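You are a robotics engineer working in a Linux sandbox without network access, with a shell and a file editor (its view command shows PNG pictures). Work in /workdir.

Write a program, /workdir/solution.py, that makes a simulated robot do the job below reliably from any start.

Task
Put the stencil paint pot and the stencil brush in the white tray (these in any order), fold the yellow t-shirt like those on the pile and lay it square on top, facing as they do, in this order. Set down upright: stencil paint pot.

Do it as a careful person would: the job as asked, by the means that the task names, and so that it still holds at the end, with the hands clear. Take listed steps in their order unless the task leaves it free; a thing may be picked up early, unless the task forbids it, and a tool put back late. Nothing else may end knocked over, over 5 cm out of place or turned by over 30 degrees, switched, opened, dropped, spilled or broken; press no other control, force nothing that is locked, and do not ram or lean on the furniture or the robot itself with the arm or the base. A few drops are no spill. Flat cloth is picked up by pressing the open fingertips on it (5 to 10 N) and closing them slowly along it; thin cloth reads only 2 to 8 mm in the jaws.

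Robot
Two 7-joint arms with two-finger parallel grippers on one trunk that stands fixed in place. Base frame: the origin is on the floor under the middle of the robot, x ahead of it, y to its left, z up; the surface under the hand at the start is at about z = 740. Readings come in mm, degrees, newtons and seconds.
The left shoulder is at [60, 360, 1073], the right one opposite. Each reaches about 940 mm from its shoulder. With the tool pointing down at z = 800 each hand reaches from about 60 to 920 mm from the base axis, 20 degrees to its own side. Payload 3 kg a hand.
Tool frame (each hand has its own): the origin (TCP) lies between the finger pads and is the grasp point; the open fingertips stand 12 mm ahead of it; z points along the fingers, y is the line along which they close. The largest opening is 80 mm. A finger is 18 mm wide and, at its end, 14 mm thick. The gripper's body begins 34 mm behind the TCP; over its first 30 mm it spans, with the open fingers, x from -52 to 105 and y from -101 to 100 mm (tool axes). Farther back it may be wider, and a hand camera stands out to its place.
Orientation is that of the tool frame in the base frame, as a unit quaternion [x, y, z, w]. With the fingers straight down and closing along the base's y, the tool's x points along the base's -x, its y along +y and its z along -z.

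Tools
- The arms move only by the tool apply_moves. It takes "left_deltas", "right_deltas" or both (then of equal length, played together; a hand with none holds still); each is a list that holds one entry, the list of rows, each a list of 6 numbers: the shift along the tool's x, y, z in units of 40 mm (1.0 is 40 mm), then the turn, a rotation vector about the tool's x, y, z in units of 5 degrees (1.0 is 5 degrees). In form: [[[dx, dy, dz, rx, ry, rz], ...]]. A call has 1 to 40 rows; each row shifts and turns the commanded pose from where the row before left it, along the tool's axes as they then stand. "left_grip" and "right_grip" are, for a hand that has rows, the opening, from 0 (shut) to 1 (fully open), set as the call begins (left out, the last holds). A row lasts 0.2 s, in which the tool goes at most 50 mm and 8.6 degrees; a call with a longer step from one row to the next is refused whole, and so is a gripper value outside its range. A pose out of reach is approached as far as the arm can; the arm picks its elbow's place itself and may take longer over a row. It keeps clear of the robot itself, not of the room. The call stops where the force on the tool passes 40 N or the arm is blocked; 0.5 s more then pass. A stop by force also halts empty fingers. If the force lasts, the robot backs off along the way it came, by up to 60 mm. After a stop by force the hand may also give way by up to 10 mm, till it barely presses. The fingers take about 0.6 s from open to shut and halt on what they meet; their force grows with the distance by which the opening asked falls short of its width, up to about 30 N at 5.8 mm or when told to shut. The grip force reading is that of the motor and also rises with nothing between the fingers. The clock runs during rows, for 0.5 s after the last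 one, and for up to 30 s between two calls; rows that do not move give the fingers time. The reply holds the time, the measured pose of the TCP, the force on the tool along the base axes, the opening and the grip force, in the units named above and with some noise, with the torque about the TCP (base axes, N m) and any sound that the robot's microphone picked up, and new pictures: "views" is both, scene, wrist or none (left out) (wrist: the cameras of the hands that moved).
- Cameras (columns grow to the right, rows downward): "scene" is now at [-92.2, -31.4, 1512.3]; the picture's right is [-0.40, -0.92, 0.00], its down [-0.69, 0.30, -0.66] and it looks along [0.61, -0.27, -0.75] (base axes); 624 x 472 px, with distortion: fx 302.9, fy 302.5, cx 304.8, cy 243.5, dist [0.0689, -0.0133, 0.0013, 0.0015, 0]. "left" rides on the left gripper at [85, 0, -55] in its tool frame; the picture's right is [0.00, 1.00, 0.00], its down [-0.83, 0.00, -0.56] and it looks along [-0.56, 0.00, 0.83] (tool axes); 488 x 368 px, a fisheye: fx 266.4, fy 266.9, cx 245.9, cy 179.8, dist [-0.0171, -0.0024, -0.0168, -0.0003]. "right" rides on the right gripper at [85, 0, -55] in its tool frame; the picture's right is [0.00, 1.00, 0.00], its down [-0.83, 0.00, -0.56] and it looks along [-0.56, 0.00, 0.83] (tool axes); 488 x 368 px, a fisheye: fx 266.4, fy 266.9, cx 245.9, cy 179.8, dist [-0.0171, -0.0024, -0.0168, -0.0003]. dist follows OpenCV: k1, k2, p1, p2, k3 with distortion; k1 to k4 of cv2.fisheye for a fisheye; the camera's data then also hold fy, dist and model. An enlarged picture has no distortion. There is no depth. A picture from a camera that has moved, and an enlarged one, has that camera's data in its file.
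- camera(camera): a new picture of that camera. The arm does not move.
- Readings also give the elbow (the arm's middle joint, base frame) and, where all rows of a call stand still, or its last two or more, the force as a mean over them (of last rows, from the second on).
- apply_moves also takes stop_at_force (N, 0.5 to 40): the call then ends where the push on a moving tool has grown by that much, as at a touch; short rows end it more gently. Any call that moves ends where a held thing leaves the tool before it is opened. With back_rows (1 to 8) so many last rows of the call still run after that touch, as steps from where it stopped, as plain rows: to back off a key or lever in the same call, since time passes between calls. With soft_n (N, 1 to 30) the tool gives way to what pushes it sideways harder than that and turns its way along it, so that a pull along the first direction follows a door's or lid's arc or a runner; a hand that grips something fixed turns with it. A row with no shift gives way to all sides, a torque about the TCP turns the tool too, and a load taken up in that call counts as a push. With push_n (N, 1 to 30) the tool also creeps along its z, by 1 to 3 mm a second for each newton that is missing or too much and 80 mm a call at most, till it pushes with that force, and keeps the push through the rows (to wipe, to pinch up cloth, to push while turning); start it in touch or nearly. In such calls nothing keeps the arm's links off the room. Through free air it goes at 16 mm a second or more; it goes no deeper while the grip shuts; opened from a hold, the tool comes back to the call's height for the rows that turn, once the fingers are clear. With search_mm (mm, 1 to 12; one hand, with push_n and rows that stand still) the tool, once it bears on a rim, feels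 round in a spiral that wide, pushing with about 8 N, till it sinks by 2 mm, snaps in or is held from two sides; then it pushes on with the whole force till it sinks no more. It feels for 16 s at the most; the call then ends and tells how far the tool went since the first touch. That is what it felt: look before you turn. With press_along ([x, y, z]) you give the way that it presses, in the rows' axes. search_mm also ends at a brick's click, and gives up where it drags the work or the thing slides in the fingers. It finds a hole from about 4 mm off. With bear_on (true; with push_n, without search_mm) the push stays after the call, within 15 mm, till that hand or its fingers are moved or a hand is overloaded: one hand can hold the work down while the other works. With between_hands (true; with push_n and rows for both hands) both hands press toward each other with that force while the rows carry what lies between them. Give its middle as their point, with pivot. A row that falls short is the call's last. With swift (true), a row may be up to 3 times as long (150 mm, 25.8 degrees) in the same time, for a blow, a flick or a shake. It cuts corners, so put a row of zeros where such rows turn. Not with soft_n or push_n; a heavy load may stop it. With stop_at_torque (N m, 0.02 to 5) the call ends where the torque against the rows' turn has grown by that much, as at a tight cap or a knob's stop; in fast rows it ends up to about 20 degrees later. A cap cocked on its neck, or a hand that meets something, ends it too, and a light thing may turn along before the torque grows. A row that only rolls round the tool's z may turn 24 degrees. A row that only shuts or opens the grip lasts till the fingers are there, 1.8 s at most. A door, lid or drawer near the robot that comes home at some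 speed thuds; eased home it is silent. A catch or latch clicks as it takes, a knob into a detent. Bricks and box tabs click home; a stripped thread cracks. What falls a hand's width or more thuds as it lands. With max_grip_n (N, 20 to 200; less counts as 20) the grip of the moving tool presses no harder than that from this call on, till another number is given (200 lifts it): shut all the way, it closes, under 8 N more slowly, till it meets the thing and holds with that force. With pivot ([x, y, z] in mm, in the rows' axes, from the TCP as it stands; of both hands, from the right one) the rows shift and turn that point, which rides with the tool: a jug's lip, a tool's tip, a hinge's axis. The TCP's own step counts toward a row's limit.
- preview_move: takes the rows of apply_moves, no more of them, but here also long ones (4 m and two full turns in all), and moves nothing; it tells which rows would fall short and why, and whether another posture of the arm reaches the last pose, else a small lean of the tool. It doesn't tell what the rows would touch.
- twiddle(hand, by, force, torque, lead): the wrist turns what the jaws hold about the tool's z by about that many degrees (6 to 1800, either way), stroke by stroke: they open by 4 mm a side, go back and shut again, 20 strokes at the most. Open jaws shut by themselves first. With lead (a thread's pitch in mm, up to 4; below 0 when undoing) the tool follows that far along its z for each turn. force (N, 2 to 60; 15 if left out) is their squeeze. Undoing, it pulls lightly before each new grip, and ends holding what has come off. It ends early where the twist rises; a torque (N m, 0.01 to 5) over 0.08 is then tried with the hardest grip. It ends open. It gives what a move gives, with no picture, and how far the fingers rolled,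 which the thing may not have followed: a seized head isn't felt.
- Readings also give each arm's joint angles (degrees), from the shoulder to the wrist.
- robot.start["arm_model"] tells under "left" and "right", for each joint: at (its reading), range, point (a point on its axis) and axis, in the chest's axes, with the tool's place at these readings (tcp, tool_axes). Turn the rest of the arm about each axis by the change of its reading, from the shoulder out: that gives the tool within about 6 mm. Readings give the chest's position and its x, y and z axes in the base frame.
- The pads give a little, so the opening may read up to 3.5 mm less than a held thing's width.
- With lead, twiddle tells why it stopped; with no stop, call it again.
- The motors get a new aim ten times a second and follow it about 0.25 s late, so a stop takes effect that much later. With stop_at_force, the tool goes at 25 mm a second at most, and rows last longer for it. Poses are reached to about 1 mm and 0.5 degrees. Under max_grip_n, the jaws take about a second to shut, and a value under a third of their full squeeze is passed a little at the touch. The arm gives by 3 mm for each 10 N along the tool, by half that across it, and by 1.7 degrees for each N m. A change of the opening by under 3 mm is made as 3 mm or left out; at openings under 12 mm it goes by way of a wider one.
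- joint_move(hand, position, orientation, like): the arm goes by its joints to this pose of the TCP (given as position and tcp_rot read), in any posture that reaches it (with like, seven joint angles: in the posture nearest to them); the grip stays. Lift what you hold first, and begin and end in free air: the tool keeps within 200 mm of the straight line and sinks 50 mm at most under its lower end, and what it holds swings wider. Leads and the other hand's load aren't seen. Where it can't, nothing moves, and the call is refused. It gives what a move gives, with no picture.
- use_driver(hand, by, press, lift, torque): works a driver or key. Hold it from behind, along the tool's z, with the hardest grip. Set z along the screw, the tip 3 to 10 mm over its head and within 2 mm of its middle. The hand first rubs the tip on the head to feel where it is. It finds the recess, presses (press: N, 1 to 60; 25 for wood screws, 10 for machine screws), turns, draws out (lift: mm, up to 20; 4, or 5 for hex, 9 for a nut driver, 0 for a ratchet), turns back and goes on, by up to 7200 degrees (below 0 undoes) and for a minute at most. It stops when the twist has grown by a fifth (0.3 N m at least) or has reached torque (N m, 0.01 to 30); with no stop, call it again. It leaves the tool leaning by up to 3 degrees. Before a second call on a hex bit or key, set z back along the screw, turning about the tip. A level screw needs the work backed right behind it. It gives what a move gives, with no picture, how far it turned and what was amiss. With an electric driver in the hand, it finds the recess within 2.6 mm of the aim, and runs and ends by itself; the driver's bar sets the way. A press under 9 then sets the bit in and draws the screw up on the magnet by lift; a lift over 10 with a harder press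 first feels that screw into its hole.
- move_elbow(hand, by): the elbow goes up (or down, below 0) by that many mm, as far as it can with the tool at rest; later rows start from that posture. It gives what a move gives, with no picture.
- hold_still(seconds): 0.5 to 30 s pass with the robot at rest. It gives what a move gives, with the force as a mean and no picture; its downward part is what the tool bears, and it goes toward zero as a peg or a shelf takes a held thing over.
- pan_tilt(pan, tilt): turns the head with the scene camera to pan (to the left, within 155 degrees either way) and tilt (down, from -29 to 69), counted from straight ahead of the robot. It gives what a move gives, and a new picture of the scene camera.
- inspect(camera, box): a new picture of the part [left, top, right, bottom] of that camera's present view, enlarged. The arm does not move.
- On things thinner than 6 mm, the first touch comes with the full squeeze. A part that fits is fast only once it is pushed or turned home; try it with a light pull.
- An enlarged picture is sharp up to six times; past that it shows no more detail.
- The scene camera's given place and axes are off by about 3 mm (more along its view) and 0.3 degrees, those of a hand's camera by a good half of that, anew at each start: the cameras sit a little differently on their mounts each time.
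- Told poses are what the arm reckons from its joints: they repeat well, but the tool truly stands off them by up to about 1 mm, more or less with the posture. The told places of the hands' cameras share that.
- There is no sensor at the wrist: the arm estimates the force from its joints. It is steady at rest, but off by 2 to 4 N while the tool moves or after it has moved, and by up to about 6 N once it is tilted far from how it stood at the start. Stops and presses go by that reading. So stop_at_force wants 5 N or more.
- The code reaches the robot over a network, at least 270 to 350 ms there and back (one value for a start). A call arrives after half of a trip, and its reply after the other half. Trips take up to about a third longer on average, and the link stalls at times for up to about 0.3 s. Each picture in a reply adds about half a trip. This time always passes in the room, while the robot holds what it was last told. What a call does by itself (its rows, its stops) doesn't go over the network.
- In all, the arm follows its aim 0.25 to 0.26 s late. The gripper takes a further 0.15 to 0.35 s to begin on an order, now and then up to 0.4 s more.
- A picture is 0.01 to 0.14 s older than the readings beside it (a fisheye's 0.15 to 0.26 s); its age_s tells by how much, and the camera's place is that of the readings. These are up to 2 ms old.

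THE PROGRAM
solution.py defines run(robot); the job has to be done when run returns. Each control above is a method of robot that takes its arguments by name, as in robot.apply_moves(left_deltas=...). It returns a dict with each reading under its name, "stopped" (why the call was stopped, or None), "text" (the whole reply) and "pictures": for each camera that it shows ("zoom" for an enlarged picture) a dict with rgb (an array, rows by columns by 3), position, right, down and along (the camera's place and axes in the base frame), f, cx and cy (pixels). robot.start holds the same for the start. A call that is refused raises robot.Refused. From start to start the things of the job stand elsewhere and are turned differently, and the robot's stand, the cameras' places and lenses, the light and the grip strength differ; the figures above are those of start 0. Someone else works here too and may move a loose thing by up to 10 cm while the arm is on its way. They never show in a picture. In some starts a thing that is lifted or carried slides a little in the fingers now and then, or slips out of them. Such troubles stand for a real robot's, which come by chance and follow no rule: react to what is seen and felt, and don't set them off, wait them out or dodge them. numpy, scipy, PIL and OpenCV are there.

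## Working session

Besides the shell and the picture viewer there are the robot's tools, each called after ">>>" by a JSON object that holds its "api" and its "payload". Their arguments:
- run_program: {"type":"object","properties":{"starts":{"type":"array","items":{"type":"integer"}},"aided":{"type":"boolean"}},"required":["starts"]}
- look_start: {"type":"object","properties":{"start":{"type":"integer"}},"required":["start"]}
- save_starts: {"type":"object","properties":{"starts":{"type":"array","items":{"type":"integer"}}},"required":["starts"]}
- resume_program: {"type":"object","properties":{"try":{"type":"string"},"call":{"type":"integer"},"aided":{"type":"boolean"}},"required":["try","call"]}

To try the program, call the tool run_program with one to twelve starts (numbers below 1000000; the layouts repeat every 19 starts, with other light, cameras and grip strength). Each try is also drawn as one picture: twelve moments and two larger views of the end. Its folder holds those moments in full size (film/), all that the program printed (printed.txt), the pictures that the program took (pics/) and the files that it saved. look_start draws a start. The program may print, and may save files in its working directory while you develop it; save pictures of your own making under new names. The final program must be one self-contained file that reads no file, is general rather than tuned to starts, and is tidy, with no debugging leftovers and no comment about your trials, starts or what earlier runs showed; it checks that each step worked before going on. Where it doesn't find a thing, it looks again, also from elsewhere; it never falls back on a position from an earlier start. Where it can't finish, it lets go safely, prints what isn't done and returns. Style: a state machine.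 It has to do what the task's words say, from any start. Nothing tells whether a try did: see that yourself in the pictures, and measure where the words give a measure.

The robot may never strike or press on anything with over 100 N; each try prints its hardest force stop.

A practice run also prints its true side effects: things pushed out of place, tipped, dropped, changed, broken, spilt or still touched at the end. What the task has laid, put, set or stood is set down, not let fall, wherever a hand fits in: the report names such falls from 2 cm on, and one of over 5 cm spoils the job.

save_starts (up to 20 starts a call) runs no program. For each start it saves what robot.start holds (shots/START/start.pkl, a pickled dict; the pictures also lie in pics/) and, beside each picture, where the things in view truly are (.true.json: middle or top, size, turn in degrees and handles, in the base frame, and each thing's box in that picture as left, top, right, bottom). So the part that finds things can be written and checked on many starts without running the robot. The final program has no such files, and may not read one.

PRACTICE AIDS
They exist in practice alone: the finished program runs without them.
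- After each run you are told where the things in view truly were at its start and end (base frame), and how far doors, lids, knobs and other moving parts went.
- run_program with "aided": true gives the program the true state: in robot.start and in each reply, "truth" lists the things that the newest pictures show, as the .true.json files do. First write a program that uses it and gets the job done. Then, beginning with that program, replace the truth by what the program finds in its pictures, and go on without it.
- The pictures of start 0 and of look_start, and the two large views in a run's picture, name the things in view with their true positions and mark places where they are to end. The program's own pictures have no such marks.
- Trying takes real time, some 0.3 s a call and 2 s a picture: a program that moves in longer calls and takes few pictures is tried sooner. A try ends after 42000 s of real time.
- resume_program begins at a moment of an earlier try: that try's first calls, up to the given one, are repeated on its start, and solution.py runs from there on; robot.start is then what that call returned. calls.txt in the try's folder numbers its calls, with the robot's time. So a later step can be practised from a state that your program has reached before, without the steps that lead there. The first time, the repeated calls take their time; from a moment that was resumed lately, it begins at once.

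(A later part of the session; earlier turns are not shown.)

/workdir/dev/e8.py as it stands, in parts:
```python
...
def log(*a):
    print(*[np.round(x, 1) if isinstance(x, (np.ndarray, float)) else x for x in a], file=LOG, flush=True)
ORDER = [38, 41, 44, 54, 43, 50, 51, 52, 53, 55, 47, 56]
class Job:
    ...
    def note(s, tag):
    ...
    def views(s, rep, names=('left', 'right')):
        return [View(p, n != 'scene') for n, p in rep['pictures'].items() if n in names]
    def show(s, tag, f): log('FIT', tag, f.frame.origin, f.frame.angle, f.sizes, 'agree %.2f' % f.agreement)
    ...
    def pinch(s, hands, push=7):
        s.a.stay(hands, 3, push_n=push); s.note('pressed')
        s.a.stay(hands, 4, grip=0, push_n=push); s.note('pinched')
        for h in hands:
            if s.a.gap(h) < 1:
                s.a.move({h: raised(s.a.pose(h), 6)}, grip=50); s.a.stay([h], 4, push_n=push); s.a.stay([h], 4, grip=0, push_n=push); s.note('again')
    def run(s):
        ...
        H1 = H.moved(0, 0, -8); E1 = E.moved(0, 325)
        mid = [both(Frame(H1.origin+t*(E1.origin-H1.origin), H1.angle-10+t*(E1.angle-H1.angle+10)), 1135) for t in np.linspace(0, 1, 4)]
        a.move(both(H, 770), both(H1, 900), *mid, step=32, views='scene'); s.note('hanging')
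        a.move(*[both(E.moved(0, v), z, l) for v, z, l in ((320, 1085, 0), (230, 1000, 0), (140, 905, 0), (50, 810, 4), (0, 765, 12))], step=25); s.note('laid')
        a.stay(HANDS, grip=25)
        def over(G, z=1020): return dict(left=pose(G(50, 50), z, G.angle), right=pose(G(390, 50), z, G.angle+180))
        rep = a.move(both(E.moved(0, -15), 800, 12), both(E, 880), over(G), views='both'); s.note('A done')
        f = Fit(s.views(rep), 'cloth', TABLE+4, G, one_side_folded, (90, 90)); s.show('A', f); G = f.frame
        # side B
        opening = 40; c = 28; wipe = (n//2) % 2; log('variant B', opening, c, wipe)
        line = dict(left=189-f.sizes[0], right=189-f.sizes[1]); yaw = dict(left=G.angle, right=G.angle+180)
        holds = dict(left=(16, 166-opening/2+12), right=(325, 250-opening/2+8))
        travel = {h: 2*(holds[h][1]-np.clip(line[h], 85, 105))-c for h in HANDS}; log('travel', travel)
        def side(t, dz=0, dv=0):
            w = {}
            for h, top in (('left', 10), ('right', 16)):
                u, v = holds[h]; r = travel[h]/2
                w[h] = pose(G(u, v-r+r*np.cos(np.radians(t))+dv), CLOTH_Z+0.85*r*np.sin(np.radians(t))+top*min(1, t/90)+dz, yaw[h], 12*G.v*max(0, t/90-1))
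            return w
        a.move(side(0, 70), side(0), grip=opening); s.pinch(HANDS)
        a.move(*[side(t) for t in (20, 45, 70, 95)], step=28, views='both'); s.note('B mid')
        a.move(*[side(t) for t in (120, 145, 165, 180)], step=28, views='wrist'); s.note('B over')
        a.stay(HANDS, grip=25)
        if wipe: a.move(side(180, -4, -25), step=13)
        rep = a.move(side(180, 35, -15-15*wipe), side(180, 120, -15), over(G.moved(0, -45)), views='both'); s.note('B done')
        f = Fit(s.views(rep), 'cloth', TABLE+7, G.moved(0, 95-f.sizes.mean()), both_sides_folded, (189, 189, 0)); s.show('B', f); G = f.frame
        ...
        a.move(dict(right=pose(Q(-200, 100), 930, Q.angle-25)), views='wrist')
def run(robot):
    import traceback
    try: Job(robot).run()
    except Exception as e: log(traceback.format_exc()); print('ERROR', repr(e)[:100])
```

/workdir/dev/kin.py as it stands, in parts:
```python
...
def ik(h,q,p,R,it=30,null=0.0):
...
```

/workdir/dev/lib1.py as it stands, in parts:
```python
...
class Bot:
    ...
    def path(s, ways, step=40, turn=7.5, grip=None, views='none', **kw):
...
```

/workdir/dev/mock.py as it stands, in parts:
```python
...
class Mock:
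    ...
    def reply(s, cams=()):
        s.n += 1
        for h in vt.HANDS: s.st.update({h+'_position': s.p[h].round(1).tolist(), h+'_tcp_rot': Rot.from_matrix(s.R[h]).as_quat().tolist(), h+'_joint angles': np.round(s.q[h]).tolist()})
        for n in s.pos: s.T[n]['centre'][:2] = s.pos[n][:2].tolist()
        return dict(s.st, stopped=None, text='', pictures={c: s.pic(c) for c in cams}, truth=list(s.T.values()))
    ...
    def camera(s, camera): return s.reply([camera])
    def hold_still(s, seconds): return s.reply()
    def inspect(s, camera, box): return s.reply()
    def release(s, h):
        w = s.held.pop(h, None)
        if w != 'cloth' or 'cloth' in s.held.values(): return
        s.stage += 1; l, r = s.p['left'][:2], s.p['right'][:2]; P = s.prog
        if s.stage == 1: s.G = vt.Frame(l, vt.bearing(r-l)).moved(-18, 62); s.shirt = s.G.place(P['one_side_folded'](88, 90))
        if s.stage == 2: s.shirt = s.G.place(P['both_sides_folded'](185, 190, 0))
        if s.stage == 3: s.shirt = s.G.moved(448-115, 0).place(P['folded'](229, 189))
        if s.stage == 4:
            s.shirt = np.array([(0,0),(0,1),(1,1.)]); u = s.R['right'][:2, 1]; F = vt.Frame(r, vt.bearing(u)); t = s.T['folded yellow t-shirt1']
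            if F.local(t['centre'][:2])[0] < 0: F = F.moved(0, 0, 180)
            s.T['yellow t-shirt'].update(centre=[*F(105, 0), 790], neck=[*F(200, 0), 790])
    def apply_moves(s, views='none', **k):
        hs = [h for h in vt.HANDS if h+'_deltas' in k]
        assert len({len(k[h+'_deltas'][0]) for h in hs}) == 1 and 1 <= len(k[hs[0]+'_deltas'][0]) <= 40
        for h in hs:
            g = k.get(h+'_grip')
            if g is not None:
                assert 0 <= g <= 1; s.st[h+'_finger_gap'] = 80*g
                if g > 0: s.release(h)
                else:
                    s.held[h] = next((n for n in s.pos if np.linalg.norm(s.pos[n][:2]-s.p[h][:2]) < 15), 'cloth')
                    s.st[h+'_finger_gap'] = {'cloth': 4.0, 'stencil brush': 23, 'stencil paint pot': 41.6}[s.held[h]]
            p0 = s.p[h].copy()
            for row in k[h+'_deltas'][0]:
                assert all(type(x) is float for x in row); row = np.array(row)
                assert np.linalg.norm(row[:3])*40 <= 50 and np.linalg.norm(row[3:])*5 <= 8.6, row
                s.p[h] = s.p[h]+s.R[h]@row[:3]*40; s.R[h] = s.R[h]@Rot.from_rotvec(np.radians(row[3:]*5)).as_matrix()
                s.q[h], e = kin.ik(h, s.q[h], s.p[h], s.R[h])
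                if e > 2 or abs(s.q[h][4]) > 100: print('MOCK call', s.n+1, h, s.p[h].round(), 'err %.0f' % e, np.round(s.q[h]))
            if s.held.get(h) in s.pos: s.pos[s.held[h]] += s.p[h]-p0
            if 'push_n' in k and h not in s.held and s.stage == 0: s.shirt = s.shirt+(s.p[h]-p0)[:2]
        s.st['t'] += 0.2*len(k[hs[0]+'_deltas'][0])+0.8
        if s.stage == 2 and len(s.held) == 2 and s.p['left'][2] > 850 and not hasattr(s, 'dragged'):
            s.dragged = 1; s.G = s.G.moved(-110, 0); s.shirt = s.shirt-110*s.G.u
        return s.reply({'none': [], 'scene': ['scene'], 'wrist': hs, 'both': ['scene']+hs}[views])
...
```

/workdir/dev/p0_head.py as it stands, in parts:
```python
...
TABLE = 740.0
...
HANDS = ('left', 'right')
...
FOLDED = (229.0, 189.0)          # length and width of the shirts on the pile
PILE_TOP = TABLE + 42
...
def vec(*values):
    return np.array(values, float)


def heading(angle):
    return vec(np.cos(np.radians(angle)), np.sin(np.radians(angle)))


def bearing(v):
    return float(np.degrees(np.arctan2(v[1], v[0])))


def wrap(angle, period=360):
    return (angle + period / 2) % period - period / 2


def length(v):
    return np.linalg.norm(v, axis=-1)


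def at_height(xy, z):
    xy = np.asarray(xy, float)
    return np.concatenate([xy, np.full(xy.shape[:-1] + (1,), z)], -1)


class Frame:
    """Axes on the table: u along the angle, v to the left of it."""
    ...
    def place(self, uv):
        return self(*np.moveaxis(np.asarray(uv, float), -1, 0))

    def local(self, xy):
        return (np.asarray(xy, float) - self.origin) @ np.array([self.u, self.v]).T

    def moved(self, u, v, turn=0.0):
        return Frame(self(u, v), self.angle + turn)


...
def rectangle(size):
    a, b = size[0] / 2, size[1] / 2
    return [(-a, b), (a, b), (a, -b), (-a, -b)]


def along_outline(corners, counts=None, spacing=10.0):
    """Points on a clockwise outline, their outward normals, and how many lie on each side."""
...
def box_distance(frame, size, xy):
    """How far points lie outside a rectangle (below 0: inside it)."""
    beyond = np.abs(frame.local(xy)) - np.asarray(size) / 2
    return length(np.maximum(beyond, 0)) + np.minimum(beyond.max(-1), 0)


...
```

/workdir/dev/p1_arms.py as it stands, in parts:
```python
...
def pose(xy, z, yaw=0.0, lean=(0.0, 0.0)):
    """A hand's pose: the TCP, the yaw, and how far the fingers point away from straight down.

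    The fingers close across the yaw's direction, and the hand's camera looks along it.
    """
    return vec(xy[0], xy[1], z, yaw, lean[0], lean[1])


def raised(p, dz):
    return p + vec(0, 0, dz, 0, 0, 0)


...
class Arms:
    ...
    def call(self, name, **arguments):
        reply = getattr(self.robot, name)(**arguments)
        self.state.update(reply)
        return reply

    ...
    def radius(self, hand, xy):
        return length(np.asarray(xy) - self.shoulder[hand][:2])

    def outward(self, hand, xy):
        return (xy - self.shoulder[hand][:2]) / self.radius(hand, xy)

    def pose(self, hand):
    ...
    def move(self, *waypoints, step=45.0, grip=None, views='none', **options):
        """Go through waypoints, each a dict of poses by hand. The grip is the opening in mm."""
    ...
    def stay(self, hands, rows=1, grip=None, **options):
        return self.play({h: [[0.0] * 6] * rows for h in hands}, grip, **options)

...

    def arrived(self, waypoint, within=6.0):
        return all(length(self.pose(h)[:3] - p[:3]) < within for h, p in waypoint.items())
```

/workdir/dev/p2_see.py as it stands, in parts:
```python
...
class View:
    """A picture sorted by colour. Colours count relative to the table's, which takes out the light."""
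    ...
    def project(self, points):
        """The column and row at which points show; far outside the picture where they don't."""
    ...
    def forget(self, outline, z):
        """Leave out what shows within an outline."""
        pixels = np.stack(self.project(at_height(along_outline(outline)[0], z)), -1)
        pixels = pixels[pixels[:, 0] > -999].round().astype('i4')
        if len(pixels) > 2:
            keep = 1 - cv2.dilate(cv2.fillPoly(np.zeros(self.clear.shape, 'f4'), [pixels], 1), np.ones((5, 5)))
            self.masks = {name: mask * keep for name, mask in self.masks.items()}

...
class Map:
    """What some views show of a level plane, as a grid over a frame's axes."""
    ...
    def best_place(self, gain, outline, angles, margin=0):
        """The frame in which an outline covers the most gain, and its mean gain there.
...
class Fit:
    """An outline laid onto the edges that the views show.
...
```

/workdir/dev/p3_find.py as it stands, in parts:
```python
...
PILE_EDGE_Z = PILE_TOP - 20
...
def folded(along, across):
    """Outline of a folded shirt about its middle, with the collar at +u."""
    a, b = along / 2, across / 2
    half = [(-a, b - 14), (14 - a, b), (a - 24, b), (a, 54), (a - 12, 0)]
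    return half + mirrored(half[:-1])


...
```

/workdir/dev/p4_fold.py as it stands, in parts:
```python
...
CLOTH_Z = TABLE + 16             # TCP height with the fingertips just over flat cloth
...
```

View /tmp/m.png

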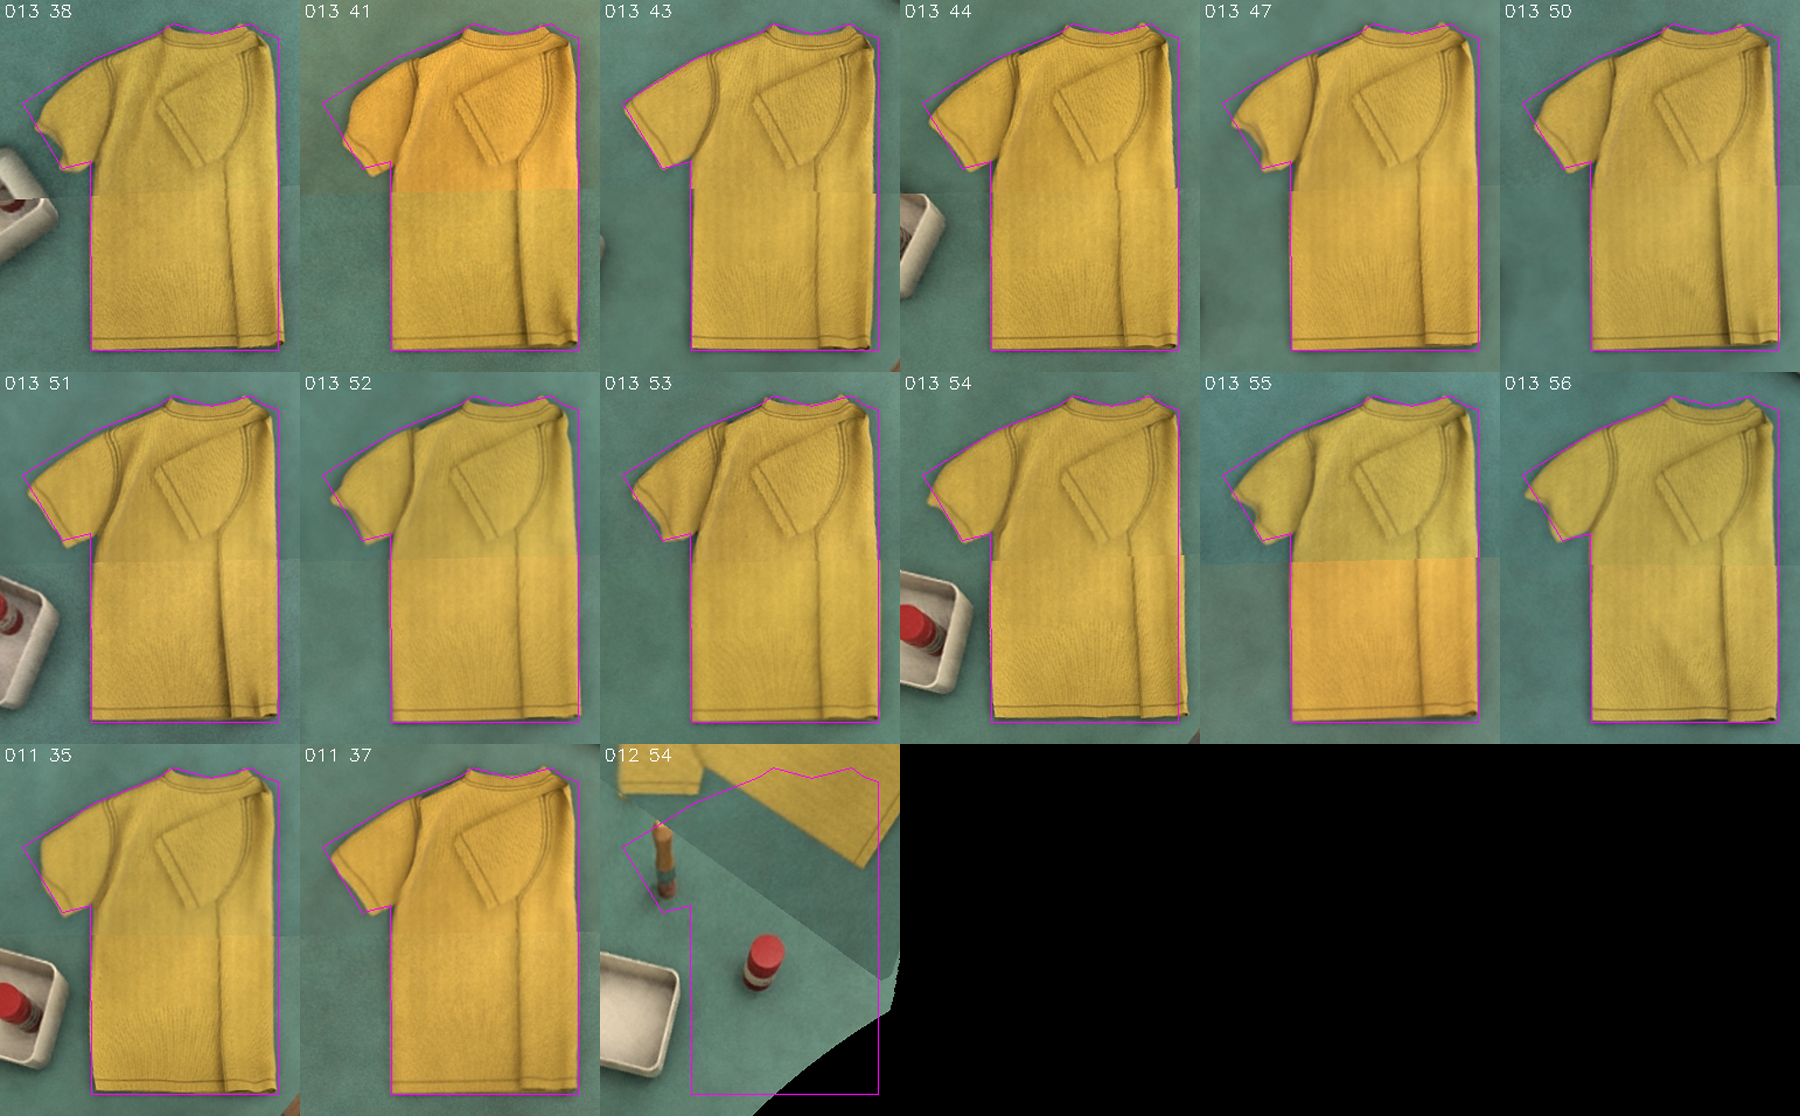

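```bash
cd /workdir/dev; python3 - <<'EOF'
s=open('e8.py').read()
s=s.replace("ORDER = [38, 41, 44, 54, 43, 50, 51, 52, 53, 55, 47, 56]","ORDER = [57, 61, 64, 60, 67, 71, 66, 75, 63, 58, 69, 70]")
# side B from the measured edge
old=s[s.index("        # side B"):s.index("        def side(t")]
new='''        # side B
        opening = 42; wipe = 1; bite = 28
        line = dict(left=189-f.sizes[0], right=189-f.sizes[1]); yaw = dict(left=G.angle, right=G.angle+180)
        m = Map(s.views(rep), G, (0, 440), (100, 300), TABLE+4, cell=2.0); cl = m['cloth']
        holds = {}; travel = {}
        for h, u in (('left', 16), ('right', 318)):
            edge = 100+2*cl[np.abs(m.u[:, 0]-u) < 7].sum(1).min(); anchor = edge-bite
            holds[h] = (u, anchor+opening/2); travel[h] = holds[h][1]-(2*np.clip(line[h], 85, 105)-anchor+8)
        log('holds', holds, 'travel', travel)
'''
s=s.replace(old,new)
old=s[s.index("        # carry"):s.index("def run(robot)")]
new='''        # carry
        mode, hands, N = (('side', 1, 5), ('side', 1, 8), ('side', 1, 3), ('side', 2, 4), ('side', 2, 6), ('side', 2, 3), ('side', 2, 5), ('side', 2, 4),
                          ('fold', 1, 5), ('fold', 1, 8), ('fold', 2, 4), ('fold', 2, 6))[n]
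        inset, opening = ((8, 50), (14, 50), (13, 44))[n % 3]; Q = pile; h = (122, 95)[n % 2]; W = f.sizes[1]
        log('variant carry', mode, hands, N, inset, opening, h)
        PARK = pose((520, 330), 1050, -85, (0, -20))
        def zoom(p):
            v = View(a.call('camera', camera='left')['pictures']['left'], True); x, y = v.project(p); w = int(np.clip(266*210/length(p-v.position), 45, 130))
            x, y = int(np.clip(x, w, 487-w)), int(np.clip(y, w, 367-w)); a.call('inspect', camera='left', box=[x-w, y-w, x+w, y+w])
        def at(F, u, z, lean=0): return dict(right=pose(F(u, 0), z, F.angle+90, lean*F.u))
        def look(tag, X, up, z=TABLE+14):
            rep = a.move(dict(right=pose(X.origin-40*heading(Q.angle), z+270, Q.angle), left=PARK), views='wrist', grip=80); s.note(tag)
            vs = s.views(rep, ('right',))
            if z < 770: vs[0].forget(Q.place(rectangle(FOLDED)), PILE_EDGE_Z)
            m = Map(vs, Frame(X.origin, 0), (-240, 240), (-240, 240), z)
            R, g = m.best_place(m['cloth']-m['table'], folded(L, W), np.arange(-70, 71, 4)+X.angle, margin=2)
            f = Fit(vs, 'cloth', z, R, folded, (L, W), reaches=(25, 12, 12)); s.show(tag, f)
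            log('PIC', tag, sorted(p for p in os.listdir('pics') if 'right.png' in p)[-1] if os.path.isdir('pics') else '', 'off', X.local(f.frame.origin), wrap(f.frame.angle-X.angle))
            return f.frame
        def shove(X, Y):
            turn = wrap(Y.angle-X.angle); d = Y.origin-X.origin
            off = d/length(d)*min(length(d)/5, 25)-a.outward('right', Y.origin)*np.clip(a.radius('right', Y.origin)-765, 0, 50); off = Frame((0, 0), X.angle+turn/2).local(off)
            fr = [Frame(X.origin+t*d, X.angle+t*turn) for t in np.linspace(0, 1, 2+int(abs(turn)/15))]
            yaw = lambda F: F.angle-X.angle-turn+Q.angle
            a.move(*[dict(right=pose(fr[0].place(off), z, yaw(fr[0]))) for z in (860, CLOTH_Z+10)], grip=80)
            a.stay(['right'], 4, push_n=N); s.note('pressed'); z = a.pose('right')[2]-0.3*N
            a.move(*[dict(right=pose(F.place(off), z, yaw(F))) for F in fr[1:]], step=18, push_n=N); s.note('shoved')
            a.move(dict(right=raised(a.pose('right'), 80)))
        def spin(X, phi, turn):
            def two(phi, z, w=67): return dict(left=pose(X.origin+w*heading(phi), z, phi-180), right=pose(X.origin-w*heading(phi), z, phi))
            a.move(dict(left=pose(X.origin+200*heading(phi), 950, phi-180), right=two(phi, 950, 80)['right']), two(phi, 860, 75), two(phi, CLOTH_Z+10), grip=80)
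            a.stay(HANDS, 4, push_n=N); s.note('pressed2'); z = (a.pose('right')[2]+a.pose('left')[2])/2-0.3*N
            a.move(*[two(phi+t*turn, z) for t in np.linspace(0, 1, 2+int(abs(turn)/7))[1:]], push_n=N); s.note('spun')
            a.move(two(phi+turn, 860, 75), dict(left=pose(X.origin+200*heading(phi+turn), 980, phi+turn-180), right=two(phi+turn, 950, 75)['right']))
            return X.moved(0, 0, turn)
        up = mode == 'fold'
        if up:
            for back in range(0, 201, 20):
                X = K.moved(L-back+95, 0, 180)
                if box_distance(Q, FOLDED, along_outline(X.place(rectangle(FOLDED)))[0]).min() > 70 and (hands == 1 or a.radius('left', X.origin) < 810): break
            log('back', back)
            F0 = K.moved(-L/2+8, 0); F1 = F0.moved(-back, 0)
            a.move(at(F0, 0, 850), at(F0, 0, CLOTH_Z+10), grip=50); s.pinch(['right'])
            a.move(at(F0, 0, 775), at(F1, 0, 790), at(F1, 15, TABLE+66), at(F1, 70, TABLE+100), at(F1, 150, TABLE+110, -5), at(F1, 250, TABLE+110, -10),
                   at(F1, 330, TABLE+100, -15), at(F1, 2*L+20, TABLE+75, -15), at(F1, 2*L+60, TABLE+45, -15), at(F1, 2*L+80, TABLE+28, -15), step=25); s.note('rolled')
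            a.stay(['right'], grip=30); a.move(at(F1, 2*L+92, TABLE+70, -10), at(F1, 2*L+80, 900))
            K = look('rolled', X, up)
        T = Q.moved(0, 280 if up else 330)
        if hands == 2:
            if up: K = spin(K, K.angle, -90)
            K = look('spun', spin(K, K.angle+90, wrap(Q.angle-K.angle)), up)
        for i in range(3):
            if length(K.origin-T.origin) < 15 and abs(wrap(K.angle-T.angle)) < 6: break
            shove(K, T); K = look('shove%d' % i, T, up)
        a.move(dict(left=pose((600, 60), 1120, bearing(Q.origin-(600, 60)), 25*heading(bearing(Q.origin-(600, 60))))))
        F0 = K.moved(0, (inset-W/2) if up else (W/2-inset), -90); E = Q.moved(0, 0, -90)
        a.move(at(F0, 0, 850), at(F0, 0, CLOTH_Z+10), grip=opening); s.pinch(['right'])
        if up: a.move(at(F0, 0, 775), at(F0, 15, 800), at(E, -125, TABLE+h, -15), step=25)
        else: a.move(at(F0, 0, 775), at(F0, 12, TABLE+0.6*h), at(F0, 55, TABLE+0.9*h), at(F0, 120, TABLE+h, -5), at(F0, 200, TABLE+h, -10), step=25)
        s.note('rolling'); zoom(at_height(Q(0, 240), 790))
        a.move(at(E, -80, TABLE+h, -15), step=25); s.note('edge'); zoom(at_height(Q(0, 170), 790))
        a.move(at(E, -10, TABLE+min(h, 110), -15), step=25); s.note('mid'); zoom(at_height(Q(0, 100), 790))
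        a.move(at(E, W/2-37, PILE_TOP+45, -15), at(E, W/2-7, PILE_TOP+28, -15), step=25); s.note('laid'); zoom(at_height(Q.origin, 800))
        a.stay(['right'], grip=30)
        a.move(at(E, W/2+5, PILE_TOP+70, -10), at(E, W/2-7, 950))
        a.move(dict(right=pose(Q(-50, 0), 1050, Q.angle)), views='wrist', grip=80); s.note('end'); zoom(at_height(Q.origin, 800))
        t = s.T['yellow t-shirt']; c = vec(*t['centre'][:2]); X = Frame(c, bearing(vec(*t['neck'][:2])-c)).moved(5, 0)
        log('OFF', Q.local(X.origin), wrap(X.angle-Q.angle), 'pile', [s.T.get('folded yellow t-shirt'+i, {}).get(k_) for i in '10' for k_ in ('centre', 'yaw')])
        a.move(dict(right=pose(Q(-200, 100), 930, Q.angle-25)), views='wrist')
'''
s=s.replace(old,new)
open('e9.py','w').write(s)
EOF
cat p0_head.py p1_arms.py p2_see.py p3_find.py p4_fold.py e9.py > ../solution.py
python3 - <<'EOF'
s=open('/workdir/dev/mock.py').read()
old=s[s.index("        if s.stage == 3: s.shirt"):s.index("    def apply_moves")]
new='''        if s.stage == 3: s.K = s.G.moved(448-115, 0); s.shirt = s.K.place(P['folded'](229, 189))
        if s.stage >= 4:
            d = s.K.local(s.grabbed); end = abs(d[0]) > abs(d[1]); way = vt.bearing(r-s.grabbed)
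            s.K = vt.Frame(r-(105 if end else 88)*vt.heading(way), way+(180 if end else 90)); s.shirt = s.K.place(P['folded'](229, 189))
            s.T['yellow t-shirt'].update(centre=[*s.K(0, 0), 790], neck=[*s.K(100, 0), 790])
'''
s=s.replace(old,new)
s=s.replace("            p0 = s.p[h].copy()\n","            p0 = s.p[h].copy(); R0 = s.R[h].copy()\n            if g == 0: s.grabbed = p0[:2]\n")
s=s.replace("        s.st['t'] +=","""            if 'push_n' in k and h not in s.held and s.stage >= 3 and h == 'right':
                turn = vt.wrap(vt.bearing(s.R[h][:2, 0])-vt.bearing(R0[:2, 0])); s.K = vt.Frame(s.p[h][:2]+vt.Frame((0, 0), turn).place(s.K.origin-p0[:2]), s.K.angle+turn); s.shirt = s.K.place(s.prog['folded'](229, 189))
        s.st['t'] +=""")
open('/workdir/dev/mock.py','w').write(s)
EOF
cd /workdir; (python3 dev/mock.py 57 61 64 60 67 71 > /tmp/a.txt 2>&1 &) ; python3 dev/mock.py 66 75 63 58 69 70 > /tmp/b.txt 2>&1; sleep 15; cat /tmp/a.txt /tmp/b.txt | cut -c1-150 | awk '/^MOCK/{n++; if(n<4)print; next}{print $0, "mock lines", n; n=0}'; grep -h 'holds\|^PIC\|OFF\|back' /tmp/mock/x_start{67,69}/log.txt | cut -c1-200
```

```text
MOCK call 54 right [ 618. -685.  863.] err 3 [-164.  -55.  119.   99.   66.   71.  -47.]
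MOCK call 54 right [ 610. -707.  862.] err 7 [-164.  -61.  113.   96.   71.   77.  -50.]
MOCK call 54 right [ 602. -729.  862.] err 16 [-164.  -68.  107.   94.   78.   84.  -53.]
start 57 calls 68 t 125 mock lines 19
MOCK call 59 right [ 643. -635.  835.] err 3 [-164.  -59.  123.   90.   57.   76.  -84.]
MOCK call 59 right [ 654. -655.  835.] err 10 [-164.  -68.  115.   83.   65.   84.  -86.]
MOCK call 62 right [ 664. -675.  835.] err 30 [-164.  -77.  107.   77.   74.   92.  -86.]
start 61 calls 73 t 132 mock lines 19
MOCK call 60 right [ 530. -702.  827.] err 3 [-164.  -57.  116.  107.   64.   74.  -83.]
MOCK call 60 right [ 532. -717.  819.] err 5 [-164.  -64.  113.  103.   69.   79.  -85.]
MOCK call 60 right [ 534. -732.  810.] err 11 [-164.  -72.  109.  100.   75.   84.  -86.]
start 64 calls 68 t 120 mock lines 4
MOCK call 61 right [ 790. -503.  837.] err 2 [-164.  -63.  134.   70.   53.   69.  -34.]
MOCK call 61 right [ 789. -523.  837.] err 5 [-164.  -67.  129.   68.   60.   73.  -36.]
MOCK call 64 right [ 788. -546.  837.] err 10 [-164.  -71.  122.   65.   67.   77.  -39.]
start 60 calls 78 t 146 mock lines 26
MOCK call 70 right [ 572. -676.  835.] err 2 [-164.  -56.  120.  100.   55.   74.  -97.]
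MOCK call 70 right [ 583. -694.  827.] err 7 [-164.  -65.  115.   94.   62.   81.  -99.]
MOCK call 70 right [ 591. -707.  819.] err 13 [-164.  -73.  110.   90.   69.   86. -100.]
start 67 calls 78 t 143 mock lines 5
MOCK call 70 right [ 560. -684.  827.] err 2 [-164.  -58.  119.  101.   57.   74.  -96.]
MOCK call 70 right [ 567. -697.  819.] err 5 [-164.  -64.  115.   97.   63.   79.  -97.]
MOCK call 70 right [ 574. -710.  810.] err 10 [-164.  -72.  111.   93.   69.   84.  -99.]
start 71 calls 78 t 144 mock lines 4
MOCK call 67 right [ 661. -622.  858.] err 3 [-164.  -59.  123.   86.   54.   80.  -87.]
MOCK call 67 right [ 674. -641.  854.] err 13 [-164.  -68.  115.   79.   63.   87.  -88.]
MOCK call 67 right [ 687. -661.  850.] err 39 [-164.  -78.  106.   71.   73.   95.  -89.]
start 66 calls 78 t 145 mock lines 15
start 75 calls 78 t 141 mock lines 0
start 63 calls 80 t 147 mock lines 0
start 58 calls 80 t 150 mock lines 0
start 69 calls 89 t 171 mock lines 0
start 70 calls 89 t 173 mock lines 0
holds {'left': (16, np.float64(159.5276233666113)), 'right': (318, np.float64(236.32125215426657))} travel {'left': np.float64(89.79925427891106), 'right': np.float64(249.75384462862135)}
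PIC spun  off [-3.9  3.9] -0.1
PIC shove0  off [-0.   0.2] 0.0
OFF [5.  2.6] 0.0 pile [[554.0, -647.0, 771.0], -58.0, [560.0, -642.0, 750.0], -60.0]
holds {'left': (16, np.float64(159.52699417870366)), 'right': (318, np.float64(236.38541894249036))} travel {'left': np.float64(89.6946364202984), 'right': np.float64(249.6494556229527)}
back 200
PIC rolled  off [1.8 3.7] -0.2
PIC spun  off [-4.9 -3.6] 0.3
PIC shove0  off [-0.1 -0.1] -0.1
OFF [5.  2.6] 0.1 pile [[708, -666, 771], -77, None, None]
```

```bash
cd /workdir; grep -B1 NOTE runs/01[123]_start*/log.txt | cut -c1-330 | head -40; cat dev/kin.py; ls runs/013_start44 runs/013_start44/pics | head -30
```

```text
runs/011_start35/log.txt-hanging t 55.6 wall 716 None | l [ 445. -340.  883.   -1.    1.   -2.] F-1.1 gap 3.2 q56 [-13.4, 65.2] | r [ 830. -358.  899.  178.    0.   -0.] F1.1 gap 4.0 q56 [-32.9, 68.4]
runs/011_start35/log.txt:   NOTE left hand out of reach, approached as far as the arm can: row 6 (row 6: the arm would meet the other arm; short by 12.0 mm and 1.0 degrees)
--
runs/013_start54/log.txt-at edge t 140.6 wall 3355 None | l [ 520.  329. 1050.  -85.    0.  -20.] F0.3 gap 15.5 q56 [31.4, 62.3] | r [ 766. -562.  862.   21.   -5.   14.] F-1.5 gap 3.4 q56 [96.5, 104.3]
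runs/013_start54/log.txt:   NOTE right hand out of reach, approached as far as the arm can: row 10 (row 10: joint 1 at its end (1 is at the shoulder); short by 25.0 mm and 3.0 degrees)
--
runs/013_start54/log.txt-mid t 145.7 wall 3657 None | l [ 6.02e+02  2.10e+01  1.12e+03 -8.80e+01  1.00e+00 -2.50e+01] F0.6 gap 15.5 q56 [15.6, 53.9] | r [ 766. -563.  862.   21.   -5.   14.] F-3.5 gap 3.4 q56 [96.4, 104.3]
runs/013_start54/log.txt:   NOTE right hand out of reach, approached as far as the arm can: row 1 (row 1: joint 1 at its end (1 is at the shoulder); short by 25.0 mm and 3.0 degrees)
--
runs/013_start55/log.txt-pinched t 132.5 wall 2639 stopped in row 3 (right hand): the held thing left the tool; the commanded pose is now the measured one | l [ 519.  331. 1050.  -85.    0.  -20.] F0.7 gap 16.1 q56 [31.2, 62.2] | r [457. -50. 759.  33.   0.   0.] F1.8 gap 4.2 q56 [-42.4, 23.1]
runs/013_start55/log.txt:   NOTE stopped in row 3 (right hand): the held thing left the tool; the commanded pose is now the measured one
import numpy as np, pickle
from scipy.spatial.transform import Rotation as Rot
M=pickle.load(open('/workdir/shots/0/start.pkl','rb'))['arm_model']
CH=np.array([0,0,1073.])
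def fk(h,q):
    m=M[h]; R=np.eye(3); t=np.zeros(3); pts=[]; ax=[]
    for p,a,d in zip(m['point'],m['axis'],np.array(q)-m['at']):
        p=R@np.array(p)+t; a=R@np.array(a); a/=np.linalg.norm(a); pts.append(p+CH); ax.append(a)
        Q=Rot.from_rotvec(a*np.radians(d)).as_matrix(); R=Q@R; t=Q@(t-p)+p
    return R@np.array(m['tcp'])+t+CH, R@np.array(m['tool_axes']).T, np.array(pts), np.array(ax)
def ik(h,q,p,R,it=30,null=0.0):
    q=np.array(q,float); lo,hi=np.array(M[h]['range']).T
    for _ in range(it):
        P,Q,pts,ax=fk(h,q); e=np.r_[(p-P)/300,Rot.from_matrix(R@Q.T).as_rotvec()]
        if np.abs(e).max()<1e-4: break
        J=np.vstack([np.cross(ax,P-pts).T/300,ax.T])
        dq=J.T@np.linalg.solve(J@J.T+1e-3*np.eye(6),e)
        q=np.clip(q+np.degrees(np.clip(dq,-.3,.3)),lo,hi)
    return q,np.linalg.norm(e[:3])*300
if __name__=='__main__':
    from lib1 import rot,P
    for lean in (0,15,-15):
      print('lean',lean)
      for z in (756,800,900,1000,1120):
        q=[0,10,0,120,0,45,0]; row=[]
        for r in (820,800,780,740,600,500,440,400,360,330,300):
            q2,e=ik('right',[0,10,0,120,0,45,0],np.array([60+r,-360,z]),rot(P((0,0),0,0,(lean,0))),it=100)
            row.append(f'{r}:{q2[3]:.0f}/{q2[5]:.0f}'+('!' if e>1 else ''))
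        print(z,*row)
runs/013_start44:
calls.txt
film
film.png
log.txt
pics
printed.txt
solution.py

runs/013_start44/pics:
000_left.json
000_left.png
000_right.json
000_right.png
000_scene.json
000_scene.png
001_scene.json
001_scene.png
002_left.json
002_left.png
002_right.json
002_right.png
002_scene.json
002_scene.png
003_right.json
003_right.png
006_left.json
006_left.png
013_left.json
013_left.png
```

```bash
cd /workdir/dev; python3 - <<'EOF'
s=open('mock.py').read()
s=s.replace("    def hold_still(","""    def joint_move(s, hand, position, orientation, like):
        s.p[hand] = np.array(position, float); s.R[hand] = Rot.from_quat(orientation).as_matrix(); old = np.round(s.q[hand])
        s.q[hand], e = kin.ik(hand, like, s.p[hand], s.R[hand], it=100); s.st['t'] += 2
        if os.environ.get('V'): print('joint_move', s.n+1, hand, old, np.round(s.q[hand]), 'err %.0f' % e)
        return s.reply()
    def hold_still(""")
s=s.replace("        s.st['t'] += 0.2*len","        if os.environ.get('V') == '2': print(s.n+1, *[(s.p[h].round(), np.round(s.q[h])) for h in hs])\n        s.st['t'] += 0.2*len")
open('mock.py','w').write(s)
s=open('p1_arms.py').read()
s=s.replace("    def arrived(","""    def untwist(self, hand):
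        \"\"\"In free air, bring an elbow that has wandered to the side back over the hand's way out.\"\"\"
        joints = self.state[hand + '_joint angles']
        if abs(joints[2]) < 25:
            return
        p = self.pose(hand)
        side = 1 if hand == 'right' else -1
        way = bearing(self.outward(hand, p[:2]))
        like = [side * way, joints[1], 0.0, joints[3], 0.0, joints[5], side * float(way - p[3])]
        try:
            self.call('joint_move', hand=hand, position=p[:3].tolist(),
                      orientation=list(self.state[hand + '_tcp_rot']), like=like)
        except self.robot.Refused:
            pass

    def arrived(""")
open('p1_arms.py','w').write(s)
EOF
cat p0_head.py p1_arms.py p2_see.py p3_find.py p4_fold.py e9.py > ../solution.py; cd ..; V=2 python3 dev/mock.py 64 | grep -v MOCK | sed -E 's/array//g; s/\.,/,/g; s/ +/ /g' | cut -c1-170 | tail -52
```

```text
8 (([779, 180, 813.]), ([10, 53, 5, 75, -5, 51, 17.]))
9 (([779, 180, 813.]), ([10, 53, 5, 75, -5, 51, 17.]))
10 (([779, 180, 930.]), ([10, 43, 6, 75, -5, 62, 16.]))
11 (([657, 348, 900.]), ([-13, 22, 15, 117, -8, 42, -52.]))
12 (([657, 348, 782.]), ([-10, 36, 11, 115, -13, 30, -49.]))
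13 (([657, 348, 782.]), ([-10, 36, 11, 115, -13, 30, -49.]))
14 (([817, 118, 787.]), ([ 11, 70, 13, 50, -14, 59, -36.]))
15 (([817, 118, 787.]), ([ 11, 70, 13, 50, -14, 59, -36.]))
16 (([817, 118, 930.]), ([ 10, 58, 15, 51, -13, 71, -37.]))
17 (([ 405, -171, 860.]), ([ 47, 31, 11, 108, -8, 41, 69.])) (([ 788, -131, 860.]), ([ 9, 55, 14, 67, -13, 60, -163.]))
18 (([ 405, -171, 756.]), ([ 48, 43, 9, 106, -11, 32, 70.])) (([ 788, -131, 756.]), ([ 10, 66, 12, 63, -14, 53, -163.]))
19 (([ 405, -171, 756.]), ([ 48, 43, 9, 106, -11, 32, 70.])) (([ 788, -131, 756.]), ([ 10, 66, 12, 63, -14, 53, -163.]))
20 (([ 405, -171, 756.]), ([ 48, 43, 9, 106, -11, 32, 70.])) (([ 788, -131, 756.]), ([ 10, 66, 12, 63, -14, 53, -163.]))
21 (([ 596, 166, 1137.]), ([ 21, 2, -2, 107, 0, 72, -35.])) (([ 817, -149, 1137.]), ([ 12, 42, 7, 50, -5, 77, -108.]))
22 (([330, -20, 765.]), ([ 60, 25, -5, 139, -33, 18, 31.])) (([ 550, -336, 765.]), ([ -13, 28, 14, 141, 5, 5, -131.]))
23 (([330, -20, 765.]), ([ 60, 25, -5, 139, -33, 18, 31.])) (([ 550, -336, 765.]), ([ -13, 28, 14, 141, 5, 5, -131.]))
24 (([ 440, 18, 1020.]), ([ 38, -3, 4, 130, 0, 53, -13.])) (([ 635, -261, 1020.]), ([ -0, 9, 10, 115, -2, 56, -114.]))
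25 (([510, 109, 756.]), ([ 30, 31, -1, 132, 1, 18, -27.])) (([747, -94, 756.]), ([ 14, 59, 9, 75, -11, 47, -99.]))
26 (([510, 109, 756.]), ([ 30, 31, -1, 132, 1, 18, -27.])) (([747, -94, 756.]), ([ 14, 59, 9, 75, -11, 47, -99.]))
27 (([510, 109, 756.]), ([ 30, 31, -1, 132, 1, 18, -27.])) (([747, -94, 756.]), ([ 14, 59, 9, 75, -11, 47, -99.]))
28 (([470, 81, 806.]), ([ 36, 21, -1, 138, -0, 21, -20.])) (([ 636, -172, 880.]), ([ 6, 25, 12, 116, -8, 40, -102.]))
29 (([437, 57, 766.]), ([ 58, 27, -18, 139, -18, 12, 5.])) (([ 542, -238, 772.]), ([ -1, 27, 12, 140, -6, 6, -110.]))
30 (([437, 57, 766.]), ([ 58, 27, -18, 139, -18, 12, 5.])) (([ 542, -238, 772.]), ([ -1, 27, 12, 140, -6, 6, -110.]))
31 (([416, 43, 762.]), ([ 61, 27, -18, 140, -18, 12, 8.])) (([ 522, -252, 768.]), ([ -3, 26, 13, 143, -6, 6, -111.]))
32 (([ 403, -8, 1020.]), ([ 64, -4, -17, 131, -2, 53, -7.])) (([ 599, -286, 1020.]), ([ -19, 3, 27, 123, -2, 54, -116.]))
33 (([431, 65, 761.]), ([ 54, 27, -12, 139, 21, 15, -122.])) (([316, -15, 761.]), ([ 16, 27, 28, 144, -49, 17, 54.]))
34 (([431, 65, 761.]), ([ 54, 27, -12, 139, 21, 15, -122.])) (([316, -15, 761.]), ([ 16, 27, 28, 144, -49, 17, 54.]))
35 (([431, 65, 761.]), ([ 54, 27, -12, 139, 21, 15, -122.])) (([316, -15, 761.]), ([ 16, 27, 28, 144, -49, 17, 54.]))
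36 (([498, -27, 933.]), ([ 63, 17, -23, 119, 9, 45, -110.])) (([ 380, -110, 933.]), ([-12, -17, 52, 153, 21, 39, -12.]))
37 (([ 603, -177, 780.]), ([ 53, 70, -16, 50, 15, 68, -105.])) (([ 485, -259, 780.]), ([-28, 25, 34, 145, -16, 20, -16.]))
38 (([ 603, -177, 780.]), ([ 53, 70, -16, 50, 15, 68, -105.])) (([ 485, -259, 780.]), ([-28, 25, 34, 145, -16, 20, -16.]))
39 (([ 620, -201, 774.]), ([ 54, 71, -16, 51, 16, 58, -105.])) (([ 502, -284, 774.]), ([-30, 27, 33, 142, -17, 21, -19.]))
40 (([ 480, 120, 1000.]), ([ 69, -7, -39, 136, -6, 49, -56.])) (([ 482, -199, 950.]), ([-30, -9, 52, 145, 11, 41, -22.]))
41 (([ 520, 330, 1050.]), ([ 59, -26, -59, 138, -2, 55, -81.])) (([ 456, -180, 1010.]), ([-24, -22, 48, 144, 20, 53, -26.]))
42 (([ 480, -176, 766.]), ([-18, 30, 33, 139, -49, 22, 114.]))
43 (([ 480, -176, 766.]), ([-18, 30, 33, 139, -49, 22, 114.]))
44 (([ 496, -342, 766.]), ([-48, 32, 40, 142, -59, 23, 38.]))
45 (([ 496, -342, 847.]), ([-66, 19, 62, 148, -37, 28, 22.]))
46 (([ 520, 330, 1050.]), ([ 59, -26, -59, 138, -2, 55, -81.])) (([ 445, -324, 1024.]), ([-125, 37, 132, 150, -31, 60, 23.]))
47 (([ 600, 60, 1120.]), ([ 82, 14, -65, 105, 41, 68, -93.]))
48 (([ 471, -237, 766.]), ([-122, -27, 148, 144, 51, 18, -27.]))
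49 (([ 471, -237, 766.]), ([-122, -27, 148, 144, 51, 18, -27.]))
50 (([ 471, -237, 766.]), ([-122, -27, 148, 144, 51, 18, -27.]))
51 (([ 494, -436, 864.]), ([-131, -13, 121, 145, 36, 37, -46.]))
54 (([ 514, -568, 862.]), ([-154, -27, 126, 129, 44, 53, -66.]))
57 (([ 522, -637, 850.]), ([-164, -36, 128, 119, 47, 59, -73.]))
60 (([ 534, -732, 810.]), ([-164, -72, 109, 100, 75, 84, -86.]))
63 (([ 534, -732, 810.]), ([-164, -73, 107, 100, 77, 86, -87.]))
64 (([ 534, -732, 950.]), ([-151, -69, 92, 109, 71, 82, -85.]))
65 (([ 474, -653, 1050.]), ([-132, -66, 74, 123, 61, 89, -85.]))
68 (([ 313, -571, 930.]), ([-109, -78, 76, 160, 73, 83, -72.]))
start 64 calls 68 t 120
```

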